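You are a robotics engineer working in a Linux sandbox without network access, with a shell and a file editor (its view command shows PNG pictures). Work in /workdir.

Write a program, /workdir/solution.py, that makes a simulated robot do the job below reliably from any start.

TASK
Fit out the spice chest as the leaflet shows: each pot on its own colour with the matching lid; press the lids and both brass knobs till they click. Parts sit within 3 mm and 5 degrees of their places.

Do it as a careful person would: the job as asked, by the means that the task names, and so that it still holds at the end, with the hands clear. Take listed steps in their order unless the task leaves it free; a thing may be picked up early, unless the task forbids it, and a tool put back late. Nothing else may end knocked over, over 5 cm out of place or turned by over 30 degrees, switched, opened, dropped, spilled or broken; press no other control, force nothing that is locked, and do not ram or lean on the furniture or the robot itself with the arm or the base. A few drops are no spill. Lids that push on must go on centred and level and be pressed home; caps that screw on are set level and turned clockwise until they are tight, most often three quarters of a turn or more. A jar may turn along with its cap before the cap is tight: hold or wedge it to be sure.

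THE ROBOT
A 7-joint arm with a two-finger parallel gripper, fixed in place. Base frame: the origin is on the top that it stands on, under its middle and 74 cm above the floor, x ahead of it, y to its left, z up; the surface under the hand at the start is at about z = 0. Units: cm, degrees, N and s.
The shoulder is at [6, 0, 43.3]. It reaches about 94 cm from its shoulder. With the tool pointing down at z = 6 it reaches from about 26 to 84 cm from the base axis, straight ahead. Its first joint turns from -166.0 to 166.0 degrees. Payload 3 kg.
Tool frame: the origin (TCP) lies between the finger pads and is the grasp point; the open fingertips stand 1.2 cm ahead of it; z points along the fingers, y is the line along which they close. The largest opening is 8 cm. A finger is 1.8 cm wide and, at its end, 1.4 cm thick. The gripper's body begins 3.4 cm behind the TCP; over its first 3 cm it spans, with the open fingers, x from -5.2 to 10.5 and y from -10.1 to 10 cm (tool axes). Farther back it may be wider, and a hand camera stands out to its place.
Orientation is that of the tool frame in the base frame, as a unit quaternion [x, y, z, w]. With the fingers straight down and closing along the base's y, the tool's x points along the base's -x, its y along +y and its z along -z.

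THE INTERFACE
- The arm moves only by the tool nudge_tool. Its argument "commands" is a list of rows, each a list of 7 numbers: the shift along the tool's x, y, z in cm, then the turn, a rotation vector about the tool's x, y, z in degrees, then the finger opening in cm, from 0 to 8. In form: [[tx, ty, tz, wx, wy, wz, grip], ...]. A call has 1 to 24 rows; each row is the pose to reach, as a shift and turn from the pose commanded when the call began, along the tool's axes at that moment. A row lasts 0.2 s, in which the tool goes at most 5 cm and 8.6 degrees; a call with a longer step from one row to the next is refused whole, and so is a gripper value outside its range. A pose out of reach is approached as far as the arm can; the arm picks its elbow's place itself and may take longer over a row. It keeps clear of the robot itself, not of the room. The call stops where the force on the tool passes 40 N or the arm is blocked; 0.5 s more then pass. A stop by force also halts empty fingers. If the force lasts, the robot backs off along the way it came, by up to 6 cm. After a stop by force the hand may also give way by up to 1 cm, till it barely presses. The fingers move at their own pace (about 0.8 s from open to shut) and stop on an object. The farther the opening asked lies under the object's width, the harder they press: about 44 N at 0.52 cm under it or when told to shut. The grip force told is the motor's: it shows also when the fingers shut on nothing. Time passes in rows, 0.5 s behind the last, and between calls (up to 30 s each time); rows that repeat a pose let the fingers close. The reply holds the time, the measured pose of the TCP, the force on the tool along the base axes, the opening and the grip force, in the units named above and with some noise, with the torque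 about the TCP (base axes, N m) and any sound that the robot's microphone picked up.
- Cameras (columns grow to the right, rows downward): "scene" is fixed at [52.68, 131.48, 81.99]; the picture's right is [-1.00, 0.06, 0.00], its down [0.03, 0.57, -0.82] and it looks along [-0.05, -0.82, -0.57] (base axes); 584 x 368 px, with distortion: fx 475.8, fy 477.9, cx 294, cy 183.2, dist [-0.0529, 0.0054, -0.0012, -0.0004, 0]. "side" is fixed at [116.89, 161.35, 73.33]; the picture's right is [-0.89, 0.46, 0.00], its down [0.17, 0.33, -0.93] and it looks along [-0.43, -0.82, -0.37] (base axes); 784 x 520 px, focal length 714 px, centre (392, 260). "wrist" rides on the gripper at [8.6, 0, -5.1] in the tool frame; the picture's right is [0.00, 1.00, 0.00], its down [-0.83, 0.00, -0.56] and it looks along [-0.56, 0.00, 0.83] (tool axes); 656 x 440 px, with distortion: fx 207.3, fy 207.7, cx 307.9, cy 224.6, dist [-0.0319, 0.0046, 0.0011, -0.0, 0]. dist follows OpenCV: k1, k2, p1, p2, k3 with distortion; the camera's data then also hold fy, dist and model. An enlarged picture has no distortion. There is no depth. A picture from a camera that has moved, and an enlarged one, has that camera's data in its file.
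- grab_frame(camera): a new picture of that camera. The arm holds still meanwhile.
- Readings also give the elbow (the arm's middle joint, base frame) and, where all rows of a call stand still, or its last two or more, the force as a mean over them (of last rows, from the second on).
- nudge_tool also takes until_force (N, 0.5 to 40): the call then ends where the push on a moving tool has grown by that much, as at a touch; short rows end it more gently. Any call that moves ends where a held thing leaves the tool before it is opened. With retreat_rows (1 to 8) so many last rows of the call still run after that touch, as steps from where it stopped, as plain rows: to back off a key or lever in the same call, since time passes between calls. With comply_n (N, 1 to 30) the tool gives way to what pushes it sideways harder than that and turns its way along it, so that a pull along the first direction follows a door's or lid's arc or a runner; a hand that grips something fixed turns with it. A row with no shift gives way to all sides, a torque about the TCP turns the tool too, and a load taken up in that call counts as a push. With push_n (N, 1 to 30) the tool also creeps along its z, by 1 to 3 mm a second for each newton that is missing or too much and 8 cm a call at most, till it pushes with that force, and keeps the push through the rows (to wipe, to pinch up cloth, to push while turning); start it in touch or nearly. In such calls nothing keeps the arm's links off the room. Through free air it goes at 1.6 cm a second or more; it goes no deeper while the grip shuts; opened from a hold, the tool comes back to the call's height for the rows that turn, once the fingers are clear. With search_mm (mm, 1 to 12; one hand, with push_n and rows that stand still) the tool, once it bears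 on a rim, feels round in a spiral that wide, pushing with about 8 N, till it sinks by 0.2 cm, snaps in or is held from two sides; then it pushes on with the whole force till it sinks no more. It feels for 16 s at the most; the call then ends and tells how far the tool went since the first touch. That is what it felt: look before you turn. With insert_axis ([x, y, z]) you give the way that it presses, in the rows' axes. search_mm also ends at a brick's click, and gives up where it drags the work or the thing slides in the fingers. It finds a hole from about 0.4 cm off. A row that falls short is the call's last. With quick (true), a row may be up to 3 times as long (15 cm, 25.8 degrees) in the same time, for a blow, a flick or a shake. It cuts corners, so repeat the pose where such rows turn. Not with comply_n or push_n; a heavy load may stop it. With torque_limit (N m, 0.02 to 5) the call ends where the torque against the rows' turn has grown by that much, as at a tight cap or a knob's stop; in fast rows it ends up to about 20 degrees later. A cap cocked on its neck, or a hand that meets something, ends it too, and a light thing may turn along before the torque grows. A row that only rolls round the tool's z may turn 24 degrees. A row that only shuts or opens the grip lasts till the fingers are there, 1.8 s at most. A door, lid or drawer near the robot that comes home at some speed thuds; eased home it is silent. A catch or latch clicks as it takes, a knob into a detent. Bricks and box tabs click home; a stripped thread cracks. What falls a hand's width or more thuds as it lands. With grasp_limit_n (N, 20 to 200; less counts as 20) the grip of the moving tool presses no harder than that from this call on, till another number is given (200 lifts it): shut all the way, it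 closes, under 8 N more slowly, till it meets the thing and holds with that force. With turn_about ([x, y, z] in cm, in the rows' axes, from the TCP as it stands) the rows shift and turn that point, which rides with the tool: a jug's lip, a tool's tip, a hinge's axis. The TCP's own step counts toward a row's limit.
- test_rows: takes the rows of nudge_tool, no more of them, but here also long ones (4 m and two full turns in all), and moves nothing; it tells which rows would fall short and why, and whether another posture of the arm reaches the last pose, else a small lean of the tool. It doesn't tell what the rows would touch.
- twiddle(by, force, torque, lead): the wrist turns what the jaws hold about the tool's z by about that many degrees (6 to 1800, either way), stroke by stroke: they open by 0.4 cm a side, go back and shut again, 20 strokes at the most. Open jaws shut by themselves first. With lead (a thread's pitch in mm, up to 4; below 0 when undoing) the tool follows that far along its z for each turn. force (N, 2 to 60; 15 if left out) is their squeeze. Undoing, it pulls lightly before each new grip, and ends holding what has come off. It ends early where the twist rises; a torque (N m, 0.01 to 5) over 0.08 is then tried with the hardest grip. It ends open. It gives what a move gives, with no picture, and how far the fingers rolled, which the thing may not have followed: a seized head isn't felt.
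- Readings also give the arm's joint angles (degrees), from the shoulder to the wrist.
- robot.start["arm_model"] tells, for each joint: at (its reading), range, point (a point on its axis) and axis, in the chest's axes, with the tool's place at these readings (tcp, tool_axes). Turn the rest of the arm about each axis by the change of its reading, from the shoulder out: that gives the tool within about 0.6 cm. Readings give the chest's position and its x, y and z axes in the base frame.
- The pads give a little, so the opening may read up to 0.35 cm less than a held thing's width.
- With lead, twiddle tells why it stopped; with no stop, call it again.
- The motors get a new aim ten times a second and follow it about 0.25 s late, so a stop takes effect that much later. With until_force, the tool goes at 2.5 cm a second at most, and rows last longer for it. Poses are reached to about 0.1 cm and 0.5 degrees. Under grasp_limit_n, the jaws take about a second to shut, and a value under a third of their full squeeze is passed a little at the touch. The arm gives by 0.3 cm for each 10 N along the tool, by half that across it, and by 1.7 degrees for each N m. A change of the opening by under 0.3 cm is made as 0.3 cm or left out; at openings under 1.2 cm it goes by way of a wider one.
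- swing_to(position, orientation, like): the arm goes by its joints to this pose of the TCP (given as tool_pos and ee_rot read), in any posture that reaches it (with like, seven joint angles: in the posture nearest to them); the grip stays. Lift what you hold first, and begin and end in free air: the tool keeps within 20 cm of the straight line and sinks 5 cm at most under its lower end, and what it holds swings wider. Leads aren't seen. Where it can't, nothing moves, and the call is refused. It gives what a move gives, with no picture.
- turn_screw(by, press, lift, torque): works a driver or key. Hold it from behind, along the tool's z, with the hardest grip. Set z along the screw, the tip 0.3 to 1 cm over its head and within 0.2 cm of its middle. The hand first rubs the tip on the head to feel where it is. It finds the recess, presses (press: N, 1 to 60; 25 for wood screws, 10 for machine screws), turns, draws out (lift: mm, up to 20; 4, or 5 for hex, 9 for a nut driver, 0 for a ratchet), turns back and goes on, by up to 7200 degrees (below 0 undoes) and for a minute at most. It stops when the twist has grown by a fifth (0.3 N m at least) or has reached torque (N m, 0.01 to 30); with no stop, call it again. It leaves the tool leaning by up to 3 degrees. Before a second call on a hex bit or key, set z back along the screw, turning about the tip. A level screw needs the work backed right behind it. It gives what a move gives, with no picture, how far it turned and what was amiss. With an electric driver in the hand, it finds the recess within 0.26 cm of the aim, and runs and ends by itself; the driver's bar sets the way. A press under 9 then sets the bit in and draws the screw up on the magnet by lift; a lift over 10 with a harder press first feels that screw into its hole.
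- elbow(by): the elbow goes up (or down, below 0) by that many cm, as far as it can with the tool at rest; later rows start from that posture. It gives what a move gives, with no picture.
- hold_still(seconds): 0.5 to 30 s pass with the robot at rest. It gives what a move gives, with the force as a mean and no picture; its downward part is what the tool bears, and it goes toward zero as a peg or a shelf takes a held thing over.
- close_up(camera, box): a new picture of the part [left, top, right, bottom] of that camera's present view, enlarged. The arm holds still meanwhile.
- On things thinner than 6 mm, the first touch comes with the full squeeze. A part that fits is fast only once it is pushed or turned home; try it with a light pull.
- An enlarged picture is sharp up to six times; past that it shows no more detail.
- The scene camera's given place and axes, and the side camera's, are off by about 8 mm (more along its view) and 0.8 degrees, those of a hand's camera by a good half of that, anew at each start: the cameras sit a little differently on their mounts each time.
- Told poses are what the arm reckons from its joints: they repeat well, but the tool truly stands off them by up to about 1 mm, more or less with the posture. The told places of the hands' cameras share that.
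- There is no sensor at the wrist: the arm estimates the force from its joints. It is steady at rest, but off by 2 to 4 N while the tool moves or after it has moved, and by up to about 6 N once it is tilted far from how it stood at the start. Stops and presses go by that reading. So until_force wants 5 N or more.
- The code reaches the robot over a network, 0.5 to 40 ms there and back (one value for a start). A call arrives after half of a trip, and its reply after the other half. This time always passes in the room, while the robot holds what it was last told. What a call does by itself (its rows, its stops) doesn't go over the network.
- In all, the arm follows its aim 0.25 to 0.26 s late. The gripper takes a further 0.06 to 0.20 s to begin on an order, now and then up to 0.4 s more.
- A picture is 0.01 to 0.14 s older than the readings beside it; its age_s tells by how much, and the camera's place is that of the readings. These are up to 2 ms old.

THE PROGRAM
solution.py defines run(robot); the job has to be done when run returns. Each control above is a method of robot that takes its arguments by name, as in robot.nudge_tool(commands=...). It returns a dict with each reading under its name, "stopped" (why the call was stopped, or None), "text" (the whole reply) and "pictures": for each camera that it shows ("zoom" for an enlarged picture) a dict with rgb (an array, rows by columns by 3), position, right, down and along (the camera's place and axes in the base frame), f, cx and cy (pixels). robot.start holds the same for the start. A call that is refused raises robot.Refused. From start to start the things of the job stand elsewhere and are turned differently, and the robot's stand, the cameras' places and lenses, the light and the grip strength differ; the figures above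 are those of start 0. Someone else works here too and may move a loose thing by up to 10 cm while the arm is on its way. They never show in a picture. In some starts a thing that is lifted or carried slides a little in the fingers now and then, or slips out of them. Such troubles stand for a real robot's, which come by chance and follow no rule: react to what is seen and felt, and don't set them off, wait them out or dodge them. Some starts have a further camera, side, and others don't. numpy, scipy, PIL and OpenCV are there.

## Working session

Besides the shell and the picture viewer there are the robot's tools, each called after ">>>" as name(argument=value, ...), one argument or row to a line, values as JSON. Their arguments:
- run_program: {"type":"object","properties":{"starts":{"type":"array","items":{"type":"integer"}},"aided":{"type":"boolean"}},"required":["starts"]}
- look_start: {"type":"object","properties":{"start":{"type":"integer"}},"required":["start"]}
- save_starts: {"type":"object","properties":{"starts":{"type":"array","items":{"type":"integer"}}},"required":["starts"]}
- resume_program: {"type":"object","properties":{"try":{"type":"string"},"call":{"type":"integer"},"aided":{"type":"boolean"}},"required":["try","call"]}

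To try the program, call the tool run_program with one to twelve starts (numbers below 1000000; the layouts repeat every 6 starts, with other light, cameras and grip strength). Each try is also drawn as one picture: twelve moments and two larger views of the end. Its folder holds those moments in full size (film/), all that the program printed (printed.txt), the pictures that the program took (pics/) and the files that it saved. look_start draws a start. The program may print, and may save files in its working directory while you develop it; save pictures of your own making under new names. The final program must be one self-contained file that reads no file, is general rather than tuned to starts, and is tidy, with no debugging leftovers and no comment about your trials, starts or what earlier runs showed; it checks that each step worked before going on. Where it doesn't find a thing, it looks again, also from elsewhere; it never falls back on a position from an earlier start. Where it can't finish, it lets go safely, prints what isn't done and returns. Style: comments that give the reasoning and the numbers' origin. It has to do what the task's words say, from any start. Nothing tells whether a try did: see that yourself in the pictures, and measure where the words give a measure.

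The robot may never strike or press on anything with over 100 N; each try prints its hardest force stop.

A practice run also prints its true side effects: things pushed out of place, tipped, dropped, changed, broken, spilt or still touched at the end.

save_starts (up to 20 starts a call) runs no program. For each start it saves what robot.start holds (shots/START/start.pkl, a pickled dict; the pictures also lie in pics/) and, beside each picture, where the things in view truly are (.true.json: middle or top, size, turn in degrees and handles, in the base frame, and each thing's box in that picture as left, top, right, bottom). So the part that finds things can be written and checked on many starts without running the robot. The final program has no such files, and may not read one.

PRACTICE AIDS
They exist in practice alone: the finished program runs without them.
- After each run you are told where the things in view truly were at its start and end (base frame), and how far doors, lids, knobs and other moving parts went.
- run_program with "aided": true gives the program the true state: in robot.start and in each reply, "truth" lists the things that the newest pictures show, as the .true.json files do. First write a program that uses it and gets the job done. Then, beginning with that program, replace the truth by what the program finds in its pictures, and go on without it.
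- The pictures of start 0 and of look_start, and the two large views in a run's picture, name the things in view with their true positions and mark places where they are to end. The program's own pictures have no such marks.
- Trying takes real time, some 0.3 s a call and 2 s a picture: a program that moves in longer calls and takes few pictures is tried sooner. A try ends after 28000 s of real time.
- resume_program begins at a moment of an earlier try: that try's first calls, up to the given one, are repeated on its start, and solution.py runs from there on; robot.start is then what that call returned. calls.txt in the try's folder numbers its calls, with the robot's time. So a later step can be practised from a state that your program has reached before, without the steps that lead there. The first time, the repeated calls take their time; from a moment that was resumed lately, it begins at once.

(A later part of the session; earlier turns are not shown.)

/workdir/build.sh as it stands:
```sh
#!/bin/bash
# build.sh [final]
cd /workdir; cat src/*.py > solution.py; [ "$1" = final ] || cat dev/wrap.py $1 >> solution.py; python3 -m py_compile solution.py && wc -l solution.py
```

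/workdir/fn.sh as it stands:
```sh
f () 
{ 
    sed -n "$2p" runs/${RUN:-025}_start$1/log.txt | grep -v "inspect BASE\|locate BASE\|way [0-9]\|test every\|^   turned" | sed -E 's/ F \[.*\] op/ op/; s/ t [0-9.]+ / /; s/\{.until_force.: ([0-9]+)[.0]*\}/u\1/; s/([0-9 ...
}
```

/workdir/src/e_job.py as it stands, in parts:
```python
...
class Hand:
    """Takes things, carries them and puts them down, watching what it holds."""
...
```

```bash
cd /workdir && ls runs | tail -14 && ls dev && diff -rq src src_v27; sed -n 340,356p runs/027_start39/calls.txt | cut -c1-160; ./ev 027_start39 . | tail -20
```

```text
026_start16
026_start17
027_start28
027_start29
027_start30
027_start31
027_start32
027_start33
027_start34
027_start35
027_start36
027_start37
027_start38
027_start39
base0.py
c1.py
c2.py
c3.py
c4.py
d1.py
d2.py
d3.py
e.py
e1.py
e10.py
e11.py
e12.py
e2.py
e3.py
e4.py
e5.py
e6.py
e7.py
e8.py
e9.py
ed.py
f1.py
g1.py
g2.py
k1.py
k2.py
k3.py
k4.py
l1.py
l2.py
l3.py
lib.py
m1.py
m2.py
m3.py
m4.py
m5.py
m6.py
m7.py
m8.py
m9.py
mlib.py
p1.py
p2.py
p3.py
p4.py
p5.py
p6.py
p7.py
p8.py
plantest.py
q.py
q2.py
q3.py
q4.py
r1.py
s1.py
s2.py
show.py
t1.py
u1.py
w1.py
w2.py
w3.py
w4.py
wrap.py
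x1.py
x2.py
x20.py
x21.py
x22.py
x23.py
x5.npy
Files src/b_vision.py and src_v27/b_vision.py differ
Files src/d_scene.py and src_v27/d_scene.py differ
Files src/e_job.py and src_v27/e_job.py differ
Files src/f_job.py and src_v27/f_job.py differ
340 385.7 s swing_to
341 385.7 s grab_frame
342 385.8 s close_up
343 386.1 s test_rows
344 389.4 s nudge_tool
345 389.4 s close_up
346 391.2 s nudge_tool
347 391.2 s close_up
348 393.4 s nudge_tool
349 395.4 s hold_still
350 397.4 s nudge_tool
351 398.7 s nudge_tool
352 403.8 s swing_to
353 403.8 s grab_frame
354 404.1 s close_up
355 405.2 s close_up
356 405.6 s close_up
95 OK long 
152 OK first short 
214 OK second short 
252 OK brown pot 
295 OK yellow pot 
348 OK red pot 
386 OK black pot 
424 OK green pot 
438 T white pot slipped
x11 459 T white pot no room for the hand
```

```bash
cd /workdir && cat > dev/x24.py <<'E'
# experiment: lids and knobs get no push from the grip, so that the fingertip press has to do it
_push=Hand.push
Hand.push=lambda s,*f: None if s.load else _push(s,*f)
E
./build.sh dev/x24.py
```

```text
1986 solution.py
```

>>> run_program(
  starts=[39,37,30,28,29,32],
  aided=true,
)

```text
start 39: the program ran to its end; ended at 1128 s after 684 calls; force stops 1, the hardest at 40 N; side effects: none; picture: runs/028_start39/film.png
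truly, at the start (base frame, cm): teak chest base middle [48.1, 20.8, 3.0], turned -139.0 degrees; long divider middle [41.9, -13.7, 2.1], turned -136.0 degrees; short divider middle [36.3, -7.9, 2.1], turned -136.0 degrees; short divider middle [39.1, -10.8, 2.1], turned -136.0 degrees; brown spice pot middle [82.6, 31.8, 2.5], turned -140.0 degrees; red spice pot middle [70.9, 38.0, 2.5], turned -140.0 degrees; yellow spice pot middle [47.2, 38.0, 2.5], turned -134.0 degrees; green spice pot middle [61.4, 37.5, 2.5], turned -125.0 degrees; black spice pot middle [56.8, 49.2, 2.5], turned -113.0 degrees; chest cover middle [65.3, 7.7, 3.9], turned -133.0 degrees; white spice pot middle [72.2, 54.4, 2.5], turned -159.0 degrees; red pot lid middle [20.4, -1.9, 1.1], turned -111.0 degrees; brown pot lid middle [30.8, 11.2, 1.1], turned -125.0 degrees; white pot lid middle [33.6, 0.0, 1.1], turned -136.0 degrees; green pot lid middle [27.2, 21.6, 1.1], turned -156.0 degrees; black pot lid middle [38.7, 4.4, 1.1], turned -135.0 degrees
truly, at the end (base frame, cm): teak chest base middle [48.2, 20.8, 3.0], turned -139.0 degrees; long divider middle [48.1, 20.8, 3.6], turned -138.0 degrees; short divider middle [50.6, 23.0, 3.6], turned -49.0 degrees; short divider middle [45.7, 18.6, 3.6], turned -49.0 degrees; brown spice pot middle [45.5, 14.1, 4.5], turned 52.0 degrees; red spice pot middle [55.2, 22.7, 4.5], turned -174.0 degrees; yellow spice pot middle [50.4, 18.4, 4.5], turned 178.0 degrees; green spice pot middle [46.1, 23.3, 4.5], turned -131.0 degrees; black spice pot middle [41.1, 19.0, 4.5], turned -71.0 degrees; chest cover middle [48.1, 20.8, 8.1], turned -139.0 degrees; white spice pot middle [51.0, 27.7, 4.5], turned 63.0 degrees; red pot lid middle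 [55.2, 22.7, 7.5], turned -70.0 degrees; brown pot lid middle [45.5, 14.1, 7.5], turned -143.0 degrees; white pot lid middle [51.0, 27.7, 7.5], turned -95.0 degrees; green pot lid middle [46.1, 23.3, 7.5], turned -145.0 degrees; black pot lid middle [41.1, 19.0, 7.6], turned -154.0 degrees
The spice chest is fitted out.

start 37: the program ran to its end; ended at 1224 s after 807 calls; force stops 0; side effects: none; picture: runs/028_start37/film.png
truly, at the start (base frame, cm): teak chest base middle [40.4, -20.5, 3.0], turned -179.0 degrees; long divider middle [21.1, -41.3, 2.1], turned -178.0 degrees; short divider middle [20.7, -33.3, 2.1], turned -178.0 degrees; short divider middle [20.9, -37.3, 2.1], turned -178.0 degrees; brown spice pot middle [78.9, -31.6, 2.5], turned -164.0 degrees; red spice pot middle [69.9, -31.3, 2.5], turned -166.0 degrees; yellow spice pot middle [56.0, -3.0, 2.5], turned -161.0 degrees; green spice pot middle [60.8, -16.1, 2.5], turned 178.0 degrees; black spice pot middle [68.7, -9.9, 2.5], turned -179.0 degrees; chest cover middle [50.7, -38.2, 3.9], turned 180.0 degrees; white spice pot middle [79.6, -15.2, 2.5], turned 153.0 degrees; red pot lid middle [17.1, -6.3, 1.1], turned -171.0 degrees; brown pot lid middle [28.5, -5.9, 1.1], turned 174.0 degrees; white pot lid middle [10.6, -27.4, 1.1], turned -167.0 degrees; green pot lid middle [17.7, -14.6, 1.1], turned -143.0 degrees; black pot lid middle [20.8, -23.9, 1.1], turned -174.0 degrees
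truly, at the end (base frame, cm): teak chest base middle [40.4, -20.5, 3.0], turned -179.0 degrees; long divider middle [40.5, -20.5, 3.6], turned -179.0 degrees; short divider middle [43.7, -20.4, 3.6], turned -89.0 degrees; short divider middle [37.2, -20.6, 3.6], turned 91.0 degrees; brown spice pot middle [34.0, -23.9, 4.5], turned 18.0 degrees; red spice pot middle [47.1, -23.6, 4.5], turned -180.0 degrees; yellow spice pot middle [40.6, -23.8, 4.5], turned 155.0 degrees; green spice pot middle [40.4, -17.2, 4.5], turned -166.0 degrees; black spice pot middle [33.9, -17.4, 4.5], turned 123.0 degrees; chest cover middle [40.4, -20.5, 8.1], turned -178.0 degrees; white spice pot middle [47.0, -17.1, 4.5], turned 169.0 degrees; red pot lid middle [47.1, -23.6, 7.5], turned 161.0 degrees; brown pot lid middle [34.0, -23.9, 7.6], turned 161.0 degrees; white pot lid middle [47.0, -17.1, 7.5], turned -106.0 degrees; green pot lid middle [40.4, -17.2, 7.5], turned -113.0 degrees; black pot lid middle [33.9, -17.4, 7.6], turned 172.0 degrees
first knob: it won't go in
Not done: first knob (no click)

start 30: the program ran to its end; ended at 1094 s after 706 calls; force stops 0; side effects: none; picture: runs/028_start30/film.png
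truly, at the start (base frame, cm): teak chest base middle [50.6, 21.3, 3.0], turned -138.0 degrees; long divider middle [49.4, -14.1, 2.1], turned -144.0 degrees; short divider middle [44.7, -7.6, 2.1], turned -144.0 degrees; short divider middle [47.0, -10.8, 2.1], turned -144.0 degrees; brown spice pot middle [83.3, 31.0, 2.5], turned -164.0 degrees; red spice pot middle [76.9, 23.7, 2.5], turned -171.0 degrees; yellow spice pot middle [59.3, 40.9, 2.5], turned -132.0 degrees; green spice pot middle [68.7, 30.7, 2.5], turned -132.0 degrees; black spice pot middle [67.2, 43.1, 2.5], turned -133.0 degrees; chest cover middle [63.6, 7.5, 3.9], turned -134.0 degrees; white spice pot middle [57.6, 54.1, 2.5], turned -165.0 degrees; red pot lid middle [21.1, 0.2, 1.1], turned -111.0 degrees; brown pot lid middle [29.5, 23.9, 1.1], turned -163.0 degrees; white pot lid middle [30.0, -2.4, 1.1], turned -136.0 degrees; green pot lid middle [26.7, 6.8, 1.1], turned -140.0 degrees; black pot lid middle [37.3, 5.7, 1.1], turned -169.0 degrees
truly, at the end (base frame, cm): teak chest base middle [50.6, 21.3, 3.0], turned -138.0 degrees; long divider middle [50.6, 21.3, 3.6], turned -138.0 degrees; short divider middle [53.0, 23.5, 3.6], turned -48.0 degrees; short divider middle [48.2, 19.1, 3.6], turned -48.0 degrees; brown spice pot middle [48.1, 14.6, 4.5], turned 29.0 degrees; red spice pot middle [57.6, 23.2, 4.5], turned 170.0 degrees; yellow spice pot middle [52.9, 19.0, 4.5], turned -165.0 degrees; green spice pot middle [48.5, 23.8, 4.5], turned -104.0 degrees; black spice pot middle [43.6, 19.4, 4.5], turned -90.0 degrees; chest cover middle [50.6, 21.3, 8.1], turned -138.0 degrees; white spice pot middle [53.2, 28.1, 4.5], turned -153.0 degrees; red pot lid middle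 [57.6, 23.2, 7.6], turned -84.0 degrees; brown pot lid middle [48.1, 14.6, 7.5], turned -166.0 degrees; white pot lid middle [53.2, 28.1, 7.5], turned -78.0 degrees; green pot lid middle [48.5, 23.8, 7.5], turned -113.0 degrees; black pot lid middle [43.6, 19.4, 7.5], turned -157.0 degrees
The spice chest is fitted out.

start 28: the program ran to its end; ended at 1268 s after 790 calls; force stops 2, the hardest at 57 N; side effects: none; picture: runs/028_start28/film.png
truly, at the start (base frame, cm): teak chest base middle [48.8, 20.3, 3.0], turned -135.0 degrees; long divider middle [42.1, -13.3, 2.1], turned -145.0 degrees; short divider middle [37.5, -6.7, 2.1], turned -145.0 degrees; short divider middle [39.8, -10.0, 2.1], turned -145.0 degrees; brown spice pot middle [77.8, 45.1, 2.5], turned -119.0 degrees; red spice pot middle [73.4, 36.3, 2.5], turned -104.0 degrees; yellow spice pot middle [53.1, 41.7, 2.5], turned -144.0 degrees; green spice pot middle [59.4, 38.0, 2.5], turned -135.0 degrees; black spice pot middle [67.0, 41.4, 2.5], turned -138.0 degrees; chest cover middle [63.3, 10.5, 3.9], turned -139.0 degrees; white spice pot middle [64.1, 50.7, 2.5], turned -133.0 degrees; red pot lid middle [18.6, 14.1, 1.1], turned -167.0 degrees; brown pot lid middle [35.6, 26.8, 1.1], turned -168.0 degrees; white pot lid middle [32.6, 0.2, 1.1], turned -130.0 degrees; green pot lid middle [24.9, 3.2, 1.1], turned -113.0 degrees; black pot lid middle [39.3, 4.2, 1.1], turned -132.0 degrees
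truly, at the end (base frame, cm): teak chest base middle [48.8, 20.3, 3.0], turned -135.0 degrees; long divider middle [48.8, 20.3, 3.6], turned -135.0 degrees; short divider middle [51.1, 22.6, 3.6], turned -45.0 degrees; short divider middle [46.5, 18.0, 3.6], turned -45.0 degrees; brown spice pot middle [46.5, 13.4, 4.5], turned 66.0 degrees; red spice pot middle [55.9, 22.7, 4.5], turned 173.0 degrees; yellow spice pot middle [51.2, 18.1, 4.5], turned 154.0 degrees; green spice pot middle [46.6, 22.7, 4.5], turned -120.0 degrees; black spice pot middle [41.9, 18.1, 4.5], turned -78.0 degrees; chest cover middle [48.8, 20.3, 8.1], turned -135.0 degrees; white spice pot middle [51.2, 27.3, 4.5], turned -137.0 degrees; red pot lid middle [55.9, 22.7, 7.5], turned -167.0 degrees; brown pot lid middle [46.5, 13.4, 7.5], turned -78.0 degrees; white pot lid middle [51.2, 27.3, 7.5], turned -85.0 degrees; green pot lid middle [46.6, 22.7, 7.5], turned -83.0 degrees; black pot lid middle [41.9, 18.1, 7.5], turned -147.0 degrees
red pot: it slipped out of the fingers
yellow lid: the arm was stopped on its way
The spice chest is fitted out.

start 29: the program ran to its end; ended at 1275 s after 856 calls; force stops 1, the hardest at 40 N; side effects: none; picture: runs/028_start29/film.png
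truly, at the start (base frame, cm): teak chest base middle [50.2, -18.6, 3.0], turned 172.0 degrees; long divider middle [21.8, -40.3, 2.1], turned -176.0 degrees; short divider middle [21.2, -32.4, 2.1], turned -176.0 degrees; short divider middle [21.5, -36.3, 2.1], turned -176.0 degrees; brown spice pot middle [82.3, -26.1, 2.5], turned 176.0 degrees; red spice pot middle [76.1, -35.4, 2.5], turned -160.0 degrees; yellow spice pot middle [69.5, -8.9, 2.5], turned -171.0 degrees; green spice pot middle [72.5, -24.1, 2.5], turned 179.0 degrees; black spice pot middle [78.5, -11.7, 2.5], turned -160.0 degrees; chest cover middle [54.4, -38.8, 3.9], turned 171.0 degrees; white spice pot middle [86.9, -5.5, 2.5], turned -176.0 degrees; red pot lid middle [23.1, -7.7, 1.1], turned -169.0 degrees; brown pot lid middle [38.4, -3.2, 1.1], turned -143.0 degrees; white pot lid middle [22.6, -25.3, 1.1], turned -164.0 degrees; green pot lid middle [22.9, -15.9, 1.1], turned 164.0 degrees; black pot lid middle [29.8, -22.9, 1.1], turned 180.0 degrees
truly, at the end (base frame, cm): teak chest base middle [50.2, -18.6, 3.0], turned 172.0 degrees; long divider middle [50.1, -18.6, 3.6], turned 172.0 degrees; short divider middle [47.0, -18.2, 3.6], turned -97.0 degrees; short divider middle [53.4, -19.0, 3.6], turned -98.0 degrees; brown spice pot middle [43.4, -20.9, 4.5], turned 19.0 degrees; red spice pot middle [56.2, -22.7, 4.5], turned 178.0 degrees; yellow spice pot middle [49.8, -21.8, 4.5], turned 152.0 degrees; green spice pot middle [50.6, -15.4, 4.5], turned -143.0 degrees; black spice pot middle [44.2, -14.5, 4.5], turned -108.0 degrees; chest cover middle [50.1, -18.6, 8.1], turned 172.0 degrees; white spice pot middle [57.1, -16.3, 4.5], turned 71.0 degrees; red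 pot lid middle [56.2, -22.7, 7.5], turned -162.0 degrees; brown pot lid middle [43.4, -20.9, 7.5], turned -151.0 degrees; white pot lid middle [57.1, -16.3, 7.5], turned -112.0 degrees; green pot lid middle [50.6, -15.4, 7.5], turned -143.0 degrees; black pot lid middle [44.2, -14.5, 7.6], turned 172.0 degrees
The spice chest is fitted out.

start 32: the program ran to its end; ended at 1087 s after 702 calls; force stops 0; side effects: none; picture: runs/028_start32/film.png
truly, at the start (base frame, cm): teak chest base middle [49.7, 20.6, 3.0], turned -141.0 degrees; long divider middle [42.4, -12.4, 2.1], turned -148.0 degrees; short divider middle [38.2, -5.6, 2.1], turned -148.0 degrees; short divider middle [40.3, -9.0, 2.1], turned -148.0 degrees; brown spice pot middle [79.6, 41.7, 2.5], turned -165.0 degrees; red spice pot middle [76.7, 25.5, 2.5], turned -120.0 degrees; yellow spice pot middle [60.1, 39.8, 2.5], turned -133.0 degrees; green spice pot middle [64.1, 33.2, 2.5], turned -148.0 degrees; black spice pot middle [53.0, 47.9, 2.5], turned -105.0 degrees; chest cover middle [64.9, 7.9, 3.9], turned -137.0 degrees; white spice pot middle [61.2, 54.8, 2.5], turned -130.0 degrees; red pot lid middle [19.4, 0.3, 1.1], turned -148.0 degrees; brown pot lid middle [31.9, 26.0, 1.1], turned -164.0 degrees; white pot lid middle [33.4, -0.2, 1.1], turned -124.0 degrees; green pot lid middle [20.1, 11.2, 1.1], turned -170.0 degrees; black pot lid middle [36.9, 6.3, 1.1], turned -131.0 degrees
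truly, at the end (base frame, cm): teak chest base middle [49.7, 20.6, 3.0], turned -141.0 degrees; long divider middle [49.8, 20.6, 3.6], turned -141.0 degrees; short divider middle [52.3, 22.6, 3.6], turned -51.0 degrees; short divider middle [47.2, 18.5, 3.6], turned -51.0 degrees; brown spice pot middle [46.7, 13.9, 4.5], turned 9.0 degrees; red spice pot middle [57.0, 22.2, 4.5], turned -141.0 degrees; yellow spice pot middle [51.9, 18.1, 4.5], turned 176.0 degrees; green spice pot middle [47.8, 23.2, 4.5], turned -139.0 degrees; black spice pot middle [42.7, 19.0, 4.5], turned -66.0 degrees; chest cover middle [49.8, 20.6, 8.1], turned -141.0 degrees; white spice pot middle [52.9, 27.3, 4.5], turned -136.0 degrees; red pot lid middle [57.0, 22.2, 7.5], turned -124.0 degrees; brown pot lid middle [46.7, 13.9, 7.5], turned -80.0 degrees; white pot lid middle [52.9, 27.3, 7.5], turned -85.0 degrees; green pot lid middle [47.8, 23.2, 7.5], turned -161.0 degrees; black pot lid middle [42.7, 19.0, 7.5], turned -123.0 degrees
yellow pot: things aren't as they were last seen
The spice chest is fitted out.
```

```bash
cd /workdir; for s in 39 37 30 28 29 32; do echo "== $s tips $(grep -c 'NOTE tips' runs/028_start$s/log.txt) heard $(grep -c "heard" runs/028_start$s/log.txt)"; grep -n "passed\|exceed\|blocked\|over 40" runs/028_start$s/log.txt | cut -c1-220; done; ./ev 028_start37 knob; ./ev 028_start28 'lid\|red'
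```

```text
== 39 tips 8 heard 8
698:  #530 nudge 16 {'until_force': 20} (50.88 27.64 9.71 y71.3 l0.2) F [-0.4, 0.4, -0.6] M [0.27, 0.0, 0.1] op 0.01 0.0 t 829.7  row 14: the force on the tool passed its lim {'heard': 'snap'}
== 37 tips 8 heard 7
== 30 tips 8 heard 8
== 28 tips 8 heard 9
715:  #546 nudge 16 {'until_force': 20} (41.88 18.03 9.74 y59.9 l0.2) F [1.0, -0.7, 0.8] M [0.29, 0.0, -0.06] op 0.04 0.1 t 798.2  row 12: the force on the tool passed its lim {'heard': 'snap'}
963:  #723 nudge 16 {'until_force': 20} (39.98 11.55 7.86 y44.9 l-0.0) F [1.6, -0.1, 1.0] M [0.05, 0.14, -0.12] op 0.0 0.1 t 1153.0  row 9: the force on the tool passed its limi {'heard': 'snap'}
== 29 tips 8 heard 8
821:  #619 nudge 16 {'until_force': 20} (50.84 -15.53 9.70 y22.0 l-0.0) F [-1.2, -0.5, 6.4] M [0.06, 0.17, -0.03] op 0.99 0.1 t 884.2  row 10: the force on the tool passed its lim {'heard': 'snap'}
== 32 tips 8 heard 8
985 T first knob it won't go in
1051 OK first knob 
1117 OK second knob 
285 T red pot slipped
339 OK red pot 
500 OK brown lid 
518 T yellow lid stopped
600 OK yellow lid 
660 OK red lid 
718 OK black lid 
766 OK green lid 
814 OK white lid 
```

```bash
cd /workdir && grep -ho "{'heard.*" runs/028_start*/log.txt | sed -E 's/[0-9.]+/N/g' | sort | uniq -c; grep -ho " row [0-9]*[^{]*" runs/028_start*/log.txt | sed -E 's/[0-9.]+/N/g' | cut -c1-40| sort | uniq -c
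```

```text
     47 {'heard': 'snap'}
      1 {'heard': 'thud'}
      1  row N (row N: the arm would meet the ro
      4  row N: the force on the tool passed its
      1  row N: the held thing left the tool; th
    151  row N: touch as was asked; the commande
    125  row is in reach
```

```bash
cd /workdir && export RUN=028; . ./fn.sh; g(){ sed -n "$2p" runs/028_start$1/log.txt | grep -v "firm \|way [0-9]\|test every" | sed -E 's/ M \[[^]]*\]//; s/ t [0-9.]+ / /; s/\{.until_force.: ([0-9]+)[.0]*\}/u\1/; s/ +/ /g; s/as was asked.*commande//' | cut -c1-${3:-150}; }; declare -f g >> fn.sh; g 37 925,1051
```

```text
 #678 nudge 1 (28.31 -20.18 8.73 y1.6 l-10.6) F [1.0, -0.6, 1.5] op 1.68 23.7 
 #679 nudge 6 (28.34 -20.19 8.27 y1.6 l-10.6) F [0.8, 1.7, 0.7] op 1.68 24.1 
HOLD [ 0.09 0.1 -0.17 0.23 0.35 -0.03] (28.28 -20.10 6.34 y-58.39 t0.3)
MISS 0.056 [-0.06 -0.03 -1.73 -0.1 0.23 0.03]
 #681 nudge 1 (28.24 -20.12 8.73 y1.7 l-10.3) F [-0.1, -0.1, 0.6] op 1.68 24.2 
 #682 nudge 6 (28.28 -20.11 8.25 y1.7 l-10.3) F [0.2, -1.5, 0.7] op 1.68 23.8 
HOLD [ 0.07 0.1 -0.17 0.23 0.33 -0.04] (28.23 -20.00 6.32 y-58.34 t0.3)
MISS 0.068 [ 0.06 -0.04 -1.71 -0.16 -0.27 -0.02]
 #684 nudge 1 (28.33 -20.18 8.72 y1.6 l-10.6) F [0.3, -0.6, 1.2] op 1.68 23.7 
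 #685 nudge 7 (28.32 -20.17 8.24 y1.6 l-10.6) F [0.2, -0.4, 2.0] op 1.68 24.0 
HOLD [ 0.1 0.03 -0.17 0.23 0.33 -0.04] (28.25 -20.15 6.30 y-58.40 t0.4)
MISS 0.082 [-0.09 0.03 -1.69 -0.06 0.35 0.03]
 #687 nudge 1 (28.28 -20.14 8.75 y1.6 l-9.9) F [0.7, -0.2, 1.1] op 1.68 23.6 
 #688 nudge 6 (28.28 -20.16 8.26 y1.6 l-10.0) F [0.9, -0.3, 2.0] op 1.68 24.0 
HOLD [ 0.05 0.08 -0.18 0.23 0.35 -0.04] (28.24 -20.08 6.34 y-58.36 t0.4)
MISS 0.009 [-0. 0.01 -1.73 0.27 -0.25 -0. ]
 #690 nudge 11 u9 (28.27 -20.16 8.02 y1.6 l-10.0) F [0.7, -0.6, 0.2] op 1.68 24.5 row 9: touch d pos 
HOLD [ 0.09 0.08 -0.18 0.22 0.34 -0.04] (28.19 -20.08 6.09 y-58.36 t0.4)
LEDGE 1.0 0.49
 #692 nudge 2 (28.25 -20.13 8.62 y1.6 l-10.0) F [0.2, 1.1, 1.1] op 1.68 24.6 
 #693 nudge 1 (27.99 -19.88 8.69 y1.7 l-10.6) F [1.0, -0.7, -0.4] op 1.68 23.9 
 #694 nudge 6 (27.97 -19.82 8.27 y1.7 l-10.6) F [0.5, 0.4, 1.2] op 1.68 23.9 
HOLD [ 0.06 0.11 -0.17 0.2 0.33 -0.02] (27.94 -19.72 6.33 y-58.29 t0.3)
MISS 0.058 [ 0.03 -0.04 -1.72 -0.07 0.32 -0.07]
 #696 nudge 1 (28.02 -19.93 8.70 y1.7 l-10.4) F [0.6, -0.8, -0.5] op 1.68 23.9 
 #697 nudge 6 (27.96 -19.89 8.22 y1.7 l-10.4) F [1.1, -0.6, 2.2] op 1.68 24.0 
HOLD [ 0.04 0.06 -0.2 0.22 0.36 -0.04] (27.94 -19.82 6.32 y-58.34 t0.3)
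MISS 0.044 [-0.03 0. -1.71 -0.24 -0.23 -0.02]
 #699 nudge 11 u9 (27.96 -19.91 8.01 y1.7 l-10.4) F [0.9, 0.5, 2.7] op 1.68 23.6 row 5: touch d pos 
HOLD [ 0.05 0.1 -0.18 0.23 0.39 -0.04] (27.93 -19.81 6.09 y-58.34 t0.3)
LEDGE 1.0 0.49
 #701 nudge 2 (27.95 -19.90 8.63 y1.7 l-10.4) F [-0.5, -0.1, 1.0] op 1.68 23.5 
 #702 nudge 1 (28.41 -19.98 8.72 y1.6 l-10.0) F [-0.1, 0.5, 0.8] op 1.68 23.8 
 #703 nudge 6 (28.45 -19.97 8.19 y1.6 l-10.0) F [0.0, 0.8, 1.5] op 1.68 24.0 
HOLD [ 0.07 0.07 -0.25 0.64 0.77 -0.14] (28.36 -19.92 6.33 y-58.34 t0.9)
MISS 0.020 [ 0.01 0.04 -1.72 0.85 -0.1 -0.01]
 #705 nudge 11 u9 (28.42 -19.97 7.99 y1.6 l-10.0) F [-1.7, -1.8, 2.4] op 1.68 24.8 row 7: touch d pos 
HOLD [ 0.06 0.07 -0.24 0.65 0.81 -0.12] (28.33 -19.92 6.13 y-58.35 t0.9)
LEDGE 1.0 0.53
 #707 nudge 2 (28.43 -19.97 8.55 y1.6 l-10.0) F [0.7, 0.1, 1.1] op 1.68 24.4 
 #708 nudge 1 (27.88 -19.95 8.68 y1.7 l-11.3) F [1.1, 0.6, 0.5] op 1.68 24.2 
 #709 nudge 6 (27.85 -20.02 8.16 y1.7 l-11.1) F [1.1, 0.4, 0.0] op 1.68 23.7 
HOLD [ 0.08 0.09 -0.25 0.64 0.78 -0.15] (27.78 -19.94 6.30 y-58.31 t0.4)
MISS 0.013 [-0.02 -0.01 -1.69 -0.25 0.29 -0.04]
 #711 nudge 10 u9 (27.82 -20.01 7.98 y1.7 l-11.1) F [1.1, 0.7, 2.7] op 1.68 23.6 row 5: touch d pos 
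HOLD [ 0.08 0.09 -0.23 0.68 0.8 -0.13] (27.75 -19.93 6.10 y-58.34 t0.4)
LEDGE 1.0 0.50
 #713 nudge 2 (27.85 -20.00 8.56 y1.6 l-11.3) F [-0.1, 0.6, 0.4] op 1.68 23.5 
TROUBLE first knob it won't go in (27.85 -20.00 8.56 y1.6 l-11.3) 1.68
 #714 nudge 8 (27.86 -19.94 15.64 y1.5 l-10.9) F [1.5, 0.4, 0.1] op 1.68 24.6 
 #715 REFUSED swing_to it found no way there; nothing moved
 #716 swing 0 (15.86 -34.93 12.98 y-43.6 l-3.8) F [1.4, -0.2, 0.9] op 1.68 24.2 [-62 18 -1 159 46 -3 -65] 
 #717 swing 0 (2.48 -41.14 9.09 y-88.6 l-9.9) F [0.2, 0.3, 0.6] op 1.68 23.9 [-102 30 10 153 20 -13 -24] 
 #718 nudge 24 u9 (2.49 -41.17 4.35 y-88.6 l-9.9) F [0.7, 0.1, 0.2] op 1.68 23.9 
 #719 nudge 1 u9 (2.48 -41.16 4.23 y-88.6 l-9.9) F [0.3, -0.3, 1.8] op 1.68 24.6 
 #720 nudge 24 u9 (2.49 -41.18 2.55 y-88.6 l-9.9) F [0.7, 1.0, 1.0] op 1.68 24.1 
 #721 nudge 12 u9 (2.48 -41.14 1.98 y-88.6 l-9.8) F [-0.2, 0.2, 1.5] op 1.68 24.3 row 12: touch d po 
 #722 nudge 1 (2.48 -41.14 1.97 y-88.6 l-9.8) F [-0.1, -0.4, 0.8] op 3.17 0.0 
 #723 nudge 3 (2.46 -39.88 8.83 y-88.7 l-9.9) F [1.0, -0.3, 0.0] op 3.17 0.1 
 same v314 0.88 turned 0.74 lead 0.19 free (2.5 -41.0 0.9 h-64 e89 t1) rest (2.6 -41.0 0.9 h-47 e90 t0) 0.87
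 #725 nudge 8 (2.51 -39.79 31.00 y-88.6 l-10.0) F [1.3, -0.9, 0.9] op 3.17 0.1 
 #726 swing 0 (40.49 -20.40 31.00 y-30.7 l28.8) F [-0.5, 2.1, 1.5] op 3.17 0.1 [-38 2 7 133 0 74 0] 
 fit v315 inspect COVER (40.49 -20.41 4.21 y1.56 t0.0) s0.75 v0.93 d [ 0.04 0.03 -0. 0. 0. 0. ]
 fit v315 inspect COVER (40.49 -20.41 4.21 y1.56 t0.0) s0.75 v0.93 d [ 0.04 0.03 -0. 0. 0. -0.94]
 fit v315 inspect COVER (38.63 -20.46 4.21 y1.55 t0.0) s0.47 v0.98 d [-0.02 -0.02 -0. 0. 0. -0.95]
 fit v315 inspect COVER (31.85 -20.67 4.21 y1.63 t0.0) s0.39 v1.00 d [ 0.1 0.07 -0. 0. 0. -0.87]
 fit v316 locate COVER (40.49 -20.42 4.21 y1.55 t0.0) s0.88 v0.93 d [-0. -0.01 -0. 0. 0. -0.01]
PLAN first knob (2.55 -40.99 0.00 y-148.81 t0.0) 18.7 (28.12 -19.89 4.61 y-73.75 t0.0) (28.07 -19.89 6.70 y1.3 l-10.0) (2.54 -40.94 2.09 y-73.8 l-10.0
 #729 nudge 1 (40.49 -20.46 31.00 y-30.8 l28.8) F [-0.2, 2.1, 1.4] op 3.17 0.2 
 #730 swing 0 (2.17 -39.79 8.99 y-73.9 l-10.0) F [0.7, -0.1, 1.7] op 3.17 0.1 [-109 30 12 155 7 -13 -32] 
 same v318 0.88 turned 0.75 lead 0.27 free (2.6 -41.0 0.9 h-25 e89 t1) rest (2.6 -41.0 0.9 h-19 e90 t0) 0.85
 #734 nudge 16 u12 (2.57 -41.05 2.05 y-73.9 l-9.9) F [0.0, 0.3, 1.5] op 3.17 0.2 
 fit v319 locate KNOB (2.56 -40.99 0.10 y-149.03 t0.1) s0.88 v1.00 d [-0.01 -0.04 0.1 -0.05 0.01 -0. ]
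 #736 nudge 1 (2.57 -41.04 2.07 y-73.9 l-9.9) F [-0.1, 0.0, 1.9] op 1.68 23.9 
HOLD [ 0.17 0.08 -0.18 0.23 0.4 -0.13] (2.60 -40.86 0.13 y-148.82 t0.5)
 #738 nudge 5 (2.25 -39.86 9.01 y-73.9 l-9.9) F [0.5, 0.2, 0.6] op 1.68 24.0 
HOLD [ 0.15 0.07 -0.16 0.25 0.36 -0.15] (2.27 -39.71 7.05 y-148.81 t0.4)
 #740 REFUSED swing_to it found no way there; nothing moved
 #741 swing 0 (14.89 -33.99 12.16 y-36.2 l-3.1) F [-0.7, -0.7, -0.1] op 1.68 24.2 [-70 19 6 159 50 -4 -78] 
 #742 swing 0 (27.01 -20.00 14.82 y1.1 l-10.2) F [-0.5, -1.5, 0.8] op 1.68 24.6 [ -34 9 4 163 100 5 -131] 
HOLD [ 0.08 0.08 -0.13 0.27 0.36 -0.14] (26.95 -19.92 12.84 y-73.85 t0.2)
 fit v323 locate BASE (40.44 -20.45 -0.00 y1.38 t0.0) s0.29 v0.12 d [-0.06 -0.08 -0.01 0. -0. 0.13]
 fit v324 locate PIN (27.95 -20.73 4.61 y1.26 t0.0) s0.57 v1.00 d [-0.19 -0.84 0. -0. 0. 0. ]
 #746 nudge 1 (28.27 -19.99 14.83 y1.1 l-10.2) F [-0.3, 0.4, 0.0] op 1.68 23.7 
 #747 nudge 5 (28.04 -20.86 8.75 y1.1 l-10.2) F [0.7, 0.6, 1.9] op 1.68 24.1 
 #748 nudge 7 (28.06 -20.85 8.27 y1.1 l-10.2) F [-1.4, -0.7, 2.4] op 1.68 23.7 
HOLD [ 0.09 0.08 -0.14 0.23 0.38 -0.13] (27.99 -20.77 6.30 y-73.85 t0.2)
MISS 0.058 [-0.04 -0.03 -1.69 0.16 -0.04 0. ]
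 #750 nudge 1 (27.91 -20.82 8.76 y1.1 l-10.2) F [-0.4, 0.1, 1.8] op 1.68 23.9 
 #751 nudge 7 (27.95 -20.83 8.35 y1.1 l-10.2) F [0.5, -0.4, 0.5] op 1.68 23.6 
HOLD [ 0.07 0.07 -0.14 0.22 0.38 -0.13] (27.91 -20.76 6.39 y-73.86 t0.2)
MISS 0.046 [-0.01 0.05 -1.78 0.16 -0.06 0. ]
 #753 nudge 12 u9 (27.98 -20.81 7.53 y1.1 l-10.2) F [1.2, -1.0, 1.6] op 1.68 23.8 
HOLD [ 0.08 0.1 -0.14 0.2 0.39 -0.12] (27.92 -20.71 5.57 y-73.86 t0.2)
LEDGE 1.0 -0.04
 #755 nudge 3 u9 (27.98 -20.78 7.07 y1.1 l-10.2) F [0.3, -0.8, 1.6] op 1.68 24.3 
 #756 nudge 11 u9 (27.97 -20.77 7.02 y1.0 l-10.4) F [0.9, -1.1, 0.5] op 1.68 24.4 row 3: touch d pos 
HOLD [ 0.05 0.07 -0.17 0.24 0.42 -0.12] (27.94 -20.70 5.09 y-73.97 t0.1)
LEDGE -0.2 0.68
 #758 nudge 1 (27.98 -20.77 7.02 y1.0 l-10.4) F [1.1, -1.3, 0.8] op 3.19 0.0 
 #759 nudge 3 (26.61 -20.86 13.90 y1.0 l-10.4) F [0.0, -0.5, 1.4] op 3.19 0.0 
NOTE tips
 fit v329 locate KNOB (28.37 -20.64 4.61 y1.26 t0.0) s0.62 v1.00 d [ 0.43 0.08 0. 0. -0. 0.01]
SEATED first knob [ 0.36 -0.02 0. 0. -0. 0.01]
```

```bash
cd /workdir && . ./fn.sh; g 28 500,522 190; echo; g 28 950,966; echo; g 29 812,824; grep "would meet the ro" runs/028_start28/texts.txt | cut -c1-400
```

```text
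SEATED brown lid [ 0.02 -0.03 0. 0. -0. -0. ]
PLAN yellow lid (27.01 -7.41 -0.00 y-0.00 t0.0) 4.5 (51.05 18.01 6.38 y29.93 t0.0) (51.18 18.05 8.91 y14.9 l28.0) (27.15 -7.45 2.53 y-15.0 l28.0)
 #393 nudge 1 (46.37 13.34 16.61 y59.7 l-0.1) F [1.1, 1.3, -0.4] op 3.0 0.0 
 #394 swing 0 (30.28 -8.30 8.73 y-14.9 l28.1) F [1.0, 0.7, -0.6] op 3.0 0.0 [-18 22 -1 158 -3 28 0] 
 fit v194 locate LID (27.01 -7.43 0.00 y-0.00 t0.0) s0.94 v1.00 d [-0.01 -0.02 0. 0. 0. -0. ]
 #398 nudge 16 u12 (27.14 -7.47 2.55 y-14.8 l28.1) F [0.2, 0.7, 0.1] op 3.0 0.0 
 fit v195 locate LID (27.02 -7.46 0.03 y-0.00 t0.0) s0.89 v0.81 d [ 0.01 -0.03 0.03 -0.01 -0.01 0. ]
 #400 nudge 1 (27.15 -7.47 2.57 y-14.8 l28.1) F [0.3, 0.7, 0.3] op 1.44 29.7 
HOLD [ 0.01 -0.06 -0.01 0.01 -0.02 0. ] (26.99 -7.50 0.05 y0.23 t0.2)
 #402 nudge 5 (30.34 -8.31 8.73 y-14.8 l28.1) F [-0.1, 0.7, -0.2] op 1.44 30.1 
HOLD [-0.02 -0.05 -0.05 0.01 -0.09 -0. ] (30.23 -8.34 6.23 y0.23 t0.1)
 #404 swing 0 (50.38 7.76 12.45 y6.0 l28.0) F [0.0, 5.0, 0.4] op 0.0 23.5 [ 9 31 1 124 1 53 3] the held thing left the tool; the commanded {'heard': 'thud'}
 #405 hold_ 0 {'seconds': 1.5} (50.35 7.03 12.35 y5.5 l28.1) F [0.6, 0.4, -0.1] op 0.0 23.3 
TROUBLE yellow lid the arm was stopped on its way (50.38 7.76 12.45 y6.0 l28.0) 0.0
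 #406 nudge 7 (50.33 7.00 19.36 y5.5 l28.1) F [0.9, 0.7, -1.3] op 0.0 23.5 
 #407 nudge 4 (50.35 7.12 30.95 y5.5 l28.0) F [1.1, 0.6, -0.8] op 0.0 22.9 
 #408 swing 0 (48.72 20.29 30.95 y25.5 l25.5) F [0.6, 0.1, -0.5] op 0.0 23.8 [ 24 11 1 121 0 74 0] 
 fit v198 inspect BASE (48.72 20.29 -0.02 y44.86 t0.0) s0.48 v0.91 d [ 0.02 -0.01 0. 0. -0. -0.06]

 #714 nudge 11 u9 (39.96 11.52 6.97 y45.3 l-3.0) F [1.2, -0.8, 1.1] op 1.68 30.5 row 8: touch d pos 
HOLD [ 0.08 0. -0.04 -0.01 0.06 0. ] (39.91 11.47 5.01 y-59.71 t0.1)
LEDGE -0.2 0.62
 #716 nudge 1 (39.95 11.52 6.95 y45.3 l-3.0) F [1.0, -0.4, 0.9] op 3.2 0.1 
 #717 nudge 3 (39.68 11.27 14.00 y45.3 l-3.0) F [1.3, 0.4, -0.2] op 3.2 0.0 
NOTE tips
 #718 nudge 1 (39.69 11.28 13.97 y45.3 l-3.1) F [0.6, 0.7, 0.8] op 0.0 23.4 
 #719 swing 0 (39.87 11.54 14.51 y44.9 l0.1) F [1.1, 0.7, 1.0] op 0.0 23.6 [ 19 12 0 162 -2 6 -24] 
 #720 nudge 24 u9 (39.96 11.52 9.79 y44.9 l-0.0) F [0.2, 0.6, 0.3] op 0.0 23.3 
 #721 nudge 4 u9 (39.86 11.50 8.97 y44.9 l0.1) F [1.1, -0.4, 1.2] op 0.0 23.1 
 #722 nudge 22 u9 (39.92 11.51 7.96 y44.9 l-0.0) F [1.2, -0.9, 2.3] op 0.0 24.1 row 18: touch d po 
 #723 nudge 16 u20 (39.98 11.55 7.86 y44.9 l-0.0) F [1.6, -0.1, 1.0] op 0.0 0.1 row 9: the force on the tool passed its limi {'heard': 'snap'}
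 #724 nudge 3 (39.81 11.45 14.54 y44.8 l-0.0) F [1.1, 0.7, 0.0] op 0.0 0.1 
 fit v320 locate KNOB (39.99 11.58 4.58 y44.88 t0.0) s0.69 v1.00 d [ 0.12 -0. 0. 0. 0. 0. ]
SEATED first knob [ 0.14 -0.03 0. 0. 0. 0. ]

 #612 nudge 1 (51.02 -15.45 9.06 y-8.0 l28.2) F [0.9, 1.1, -2.2] op 2.99 0.0 
 #613 nudge 3 (54.25 -15.86 15.22 y-8.0 l28.2) F [2.0, 0.8, -5.1] op 2.99 0.0 
NOTE tips
 #614 nudge 1 (54.25 -15.88 15.23 y-8.0 l28.2) F [1.4, 1.1, -4.7] op 0.0 17.8 
 #615 swing 0 (50.75 -15.45 16.69 y22.1 l-0.1) F [2.3, 0.2, -3.9] op 0.0 18.4 [-20 18 1 142 -1 20 -41] 
 #616 nudge 24 u9 (50.73 -15.48 11.90 y22.0 l-0.0) F [0.7, -0.1, -2.8] op 0.0 18.5 
 #617 nudge 4 u9 (50.73 -15.48 11.15 y22.0 l-0.0) F [0.2, 1.0, 0.0] op 0.0 17.9 
 #618 nudge 22 u9 (50.75 -15.46 9.80 y22.0 l-0.0) F [-1.8, 0.7, 4.3] op 0.0 19.1 
 #619 nudge 16 u20 (50.84 -15.53 9.70 y22.0 l-0.0) F [-1.2, -0.5, 6.4] op 0.99 0.1 row 10: the force on the tool passed its lim {'heard': 'snap'}
 #620 nudge 3 (50.71 -15.43 16.63 y22.0 l-0.1) F [1.3, 0.1, -2.5] op 0.0 0.1 
 fit v281 locate LID (50.97 -15.48 6.31 y172.25 t0.0) s0.87 v1.00 d [-0.25 0. 0. -0. 0. 0. ]
SEATED green lid [-0.33 -0.02 0. -0. 0. 0. ]
```

```bash
cd /workdir && . ./fn.sh; grep -n "PIN\|PLAN first knob\|SEATED cover\|locate COVER" runs/028_start37/log.txt | cut -c1-170; echo; grep -h "locate PIN" runs/02[78]_start*/log.txt | sed -E 's/.* s([0-9.]+) v([0-9.]+) d \[ *([-0-9.]+) +([-0-9.]+).*/\1 \2 \3 \4/' | awk '{printf "s%s v%s d%.2f; ", $1,$2,sqrt($3*$3+$4*$4)}'; cat dev/show.py
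```

```text
760:   fit v262 locate COVER (50.78 -38.19 -0.00 y-0.41 t0.0) s0.80 v0.88 d [ 0.04 -0.05 -0.   -0.    0.   -0.2 ]
763:   fit v263 locate COVER (50.71 -38.15 0.02 y-0.30 t0.2) s0.77 v0.70 d [-0.07  0.03  0.02 -0.11  0.18  0.11]
812:   fit v275 locate COVER (40.46 -20.45 4.21 y1.55 t0.0) s0.82 v0.87 d [-0.01 -0.05 -0.   -0.    0.    0.3 ]
813:SEATED cover [-0.01 -0.05 -0.   -0.    0.    0.3 ]
814:PLAN first knob (-6.25 -27.22 -0.00 y-0.00 t0.0) 19.7 (27.97 -20.66 4.61 y-58.75 t0.0) (27.92 -20.67 6.70 y1.3 l-10.0) (-6.28 -27.26 2.09 y60.0 l-10.0)
833:   fit v283 locate PIN (28.08 -19.92 4.61 y1.25 t0.0) s0.62 v1.00 d [ 0.12  0.74  0.   -0.   -0.    0.  ]
1004:   fit v316 locate COVER (40.49 -20.42 4.21 y1.55 t0.0) s0.88 v0.93 d [-0.   -0.01 -0.    0.    0.   -0.01]
1005:PLAN first knob (2.55 -40.99 0.00 y-148.81 t0.0) 18.7 (28.12 -19.89 4.61 y-73.75 t0.0) (28.07 -19.89 6.70 y1.3 l-10.0) (2.54 -40.94 2.09 y-73.8 l-10.0)
1026:   fit v324 locate PIN (27.95 -20.73 4.61 y1.26 t0.0) s0.57 v1.00 d [-0.19 -0.84  0.   -0.    0.    0.  ]
1073:   fit v337 locate PIN (53.00 -20.15 4.61 y1.25 t0.0) s0.69 v1.00 d [-0.01 -0.06  0.    0.   -0.    0.  ]

s0.60 v1.00 d0.04; s0.75 v1.00 d0.06; s0.74 v1.00 d0.03; s0.61 v1.00 d0.01; s0.55 v1.00 d0.04; s0.74 v1.00 d0.03; s0.59 v1.00 d0.03; s0.74 v1.00 d0.01; s0.61 v1.00 d0.05; s0.77 v1.00 d0.01; s0.56 v1.00 d0.05; s0.70 v1.00 d0.03; s0.54 v1.00 d0.09; s0.72 v1.00 d0.08; s0.73 v1.00 d0.04; s0.58 v1.00 d0.04; s0.59 v1.00 d0.02; s0.73 v1.00 d0.03; s0.62 v1.00 d0.02; s0.66 v1.00 d0.07; s0.63 v1.00 d0.01; s0.76 v1.00 d0.01; s0.60 v1.00 d0.02; s0.76 v1.00 d0.07; s0.67 v1.00 d0.02; s0.57 v1.00 d0.01; s0.57 v1.00 d0.05; s0.72 v1.00 d0.06; s0.63 v1.00 d0.05; s0.75 v1.00 d0.07; s0.62 v1.00 d0.75; s0.57 v1.00 d0.86; s0.69 v1.00 d0.06; s0.52 v1.00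 d0.04; s0.70 v1.00 d0.01; # show.py NCOL scale start:view[,view] ...   (suffix r = raw)
from lib import *
import lib
ims=[]
for a in sys.argv[3:]:
    s,vs=a.split(':'); R=Run(s)
    for n in vs.split(','):
        raw=n.endswith('r'); n=int(n.rstrip('r')); last={}
        for f in R.F:
            if f[0]==n and f[1]!='?': last[(f[1],tuple((f[4][0][:2,3]/3).round()))]=f
        im=draw(R.view(n),[] if raw else [(getattr(lib,f[1]),f[4][0],'%s %.2f'%(f[1],f[4][1]),R.args(f)['others']) for f in last.values()],f'{s}:{n}')
        ims.append(cv2.resize(im,None,fx=float(sys.argv[2]),fy=float(sys.argv[2]),interpolation=cv2.INTER_AREA))
save('a',ims,int(sys.argv[1]))
```

```bash
cd /workdir/dev && python3 show.py 2 0.7 028_start37:283,283r,324,329
```

```text
(no output)
```

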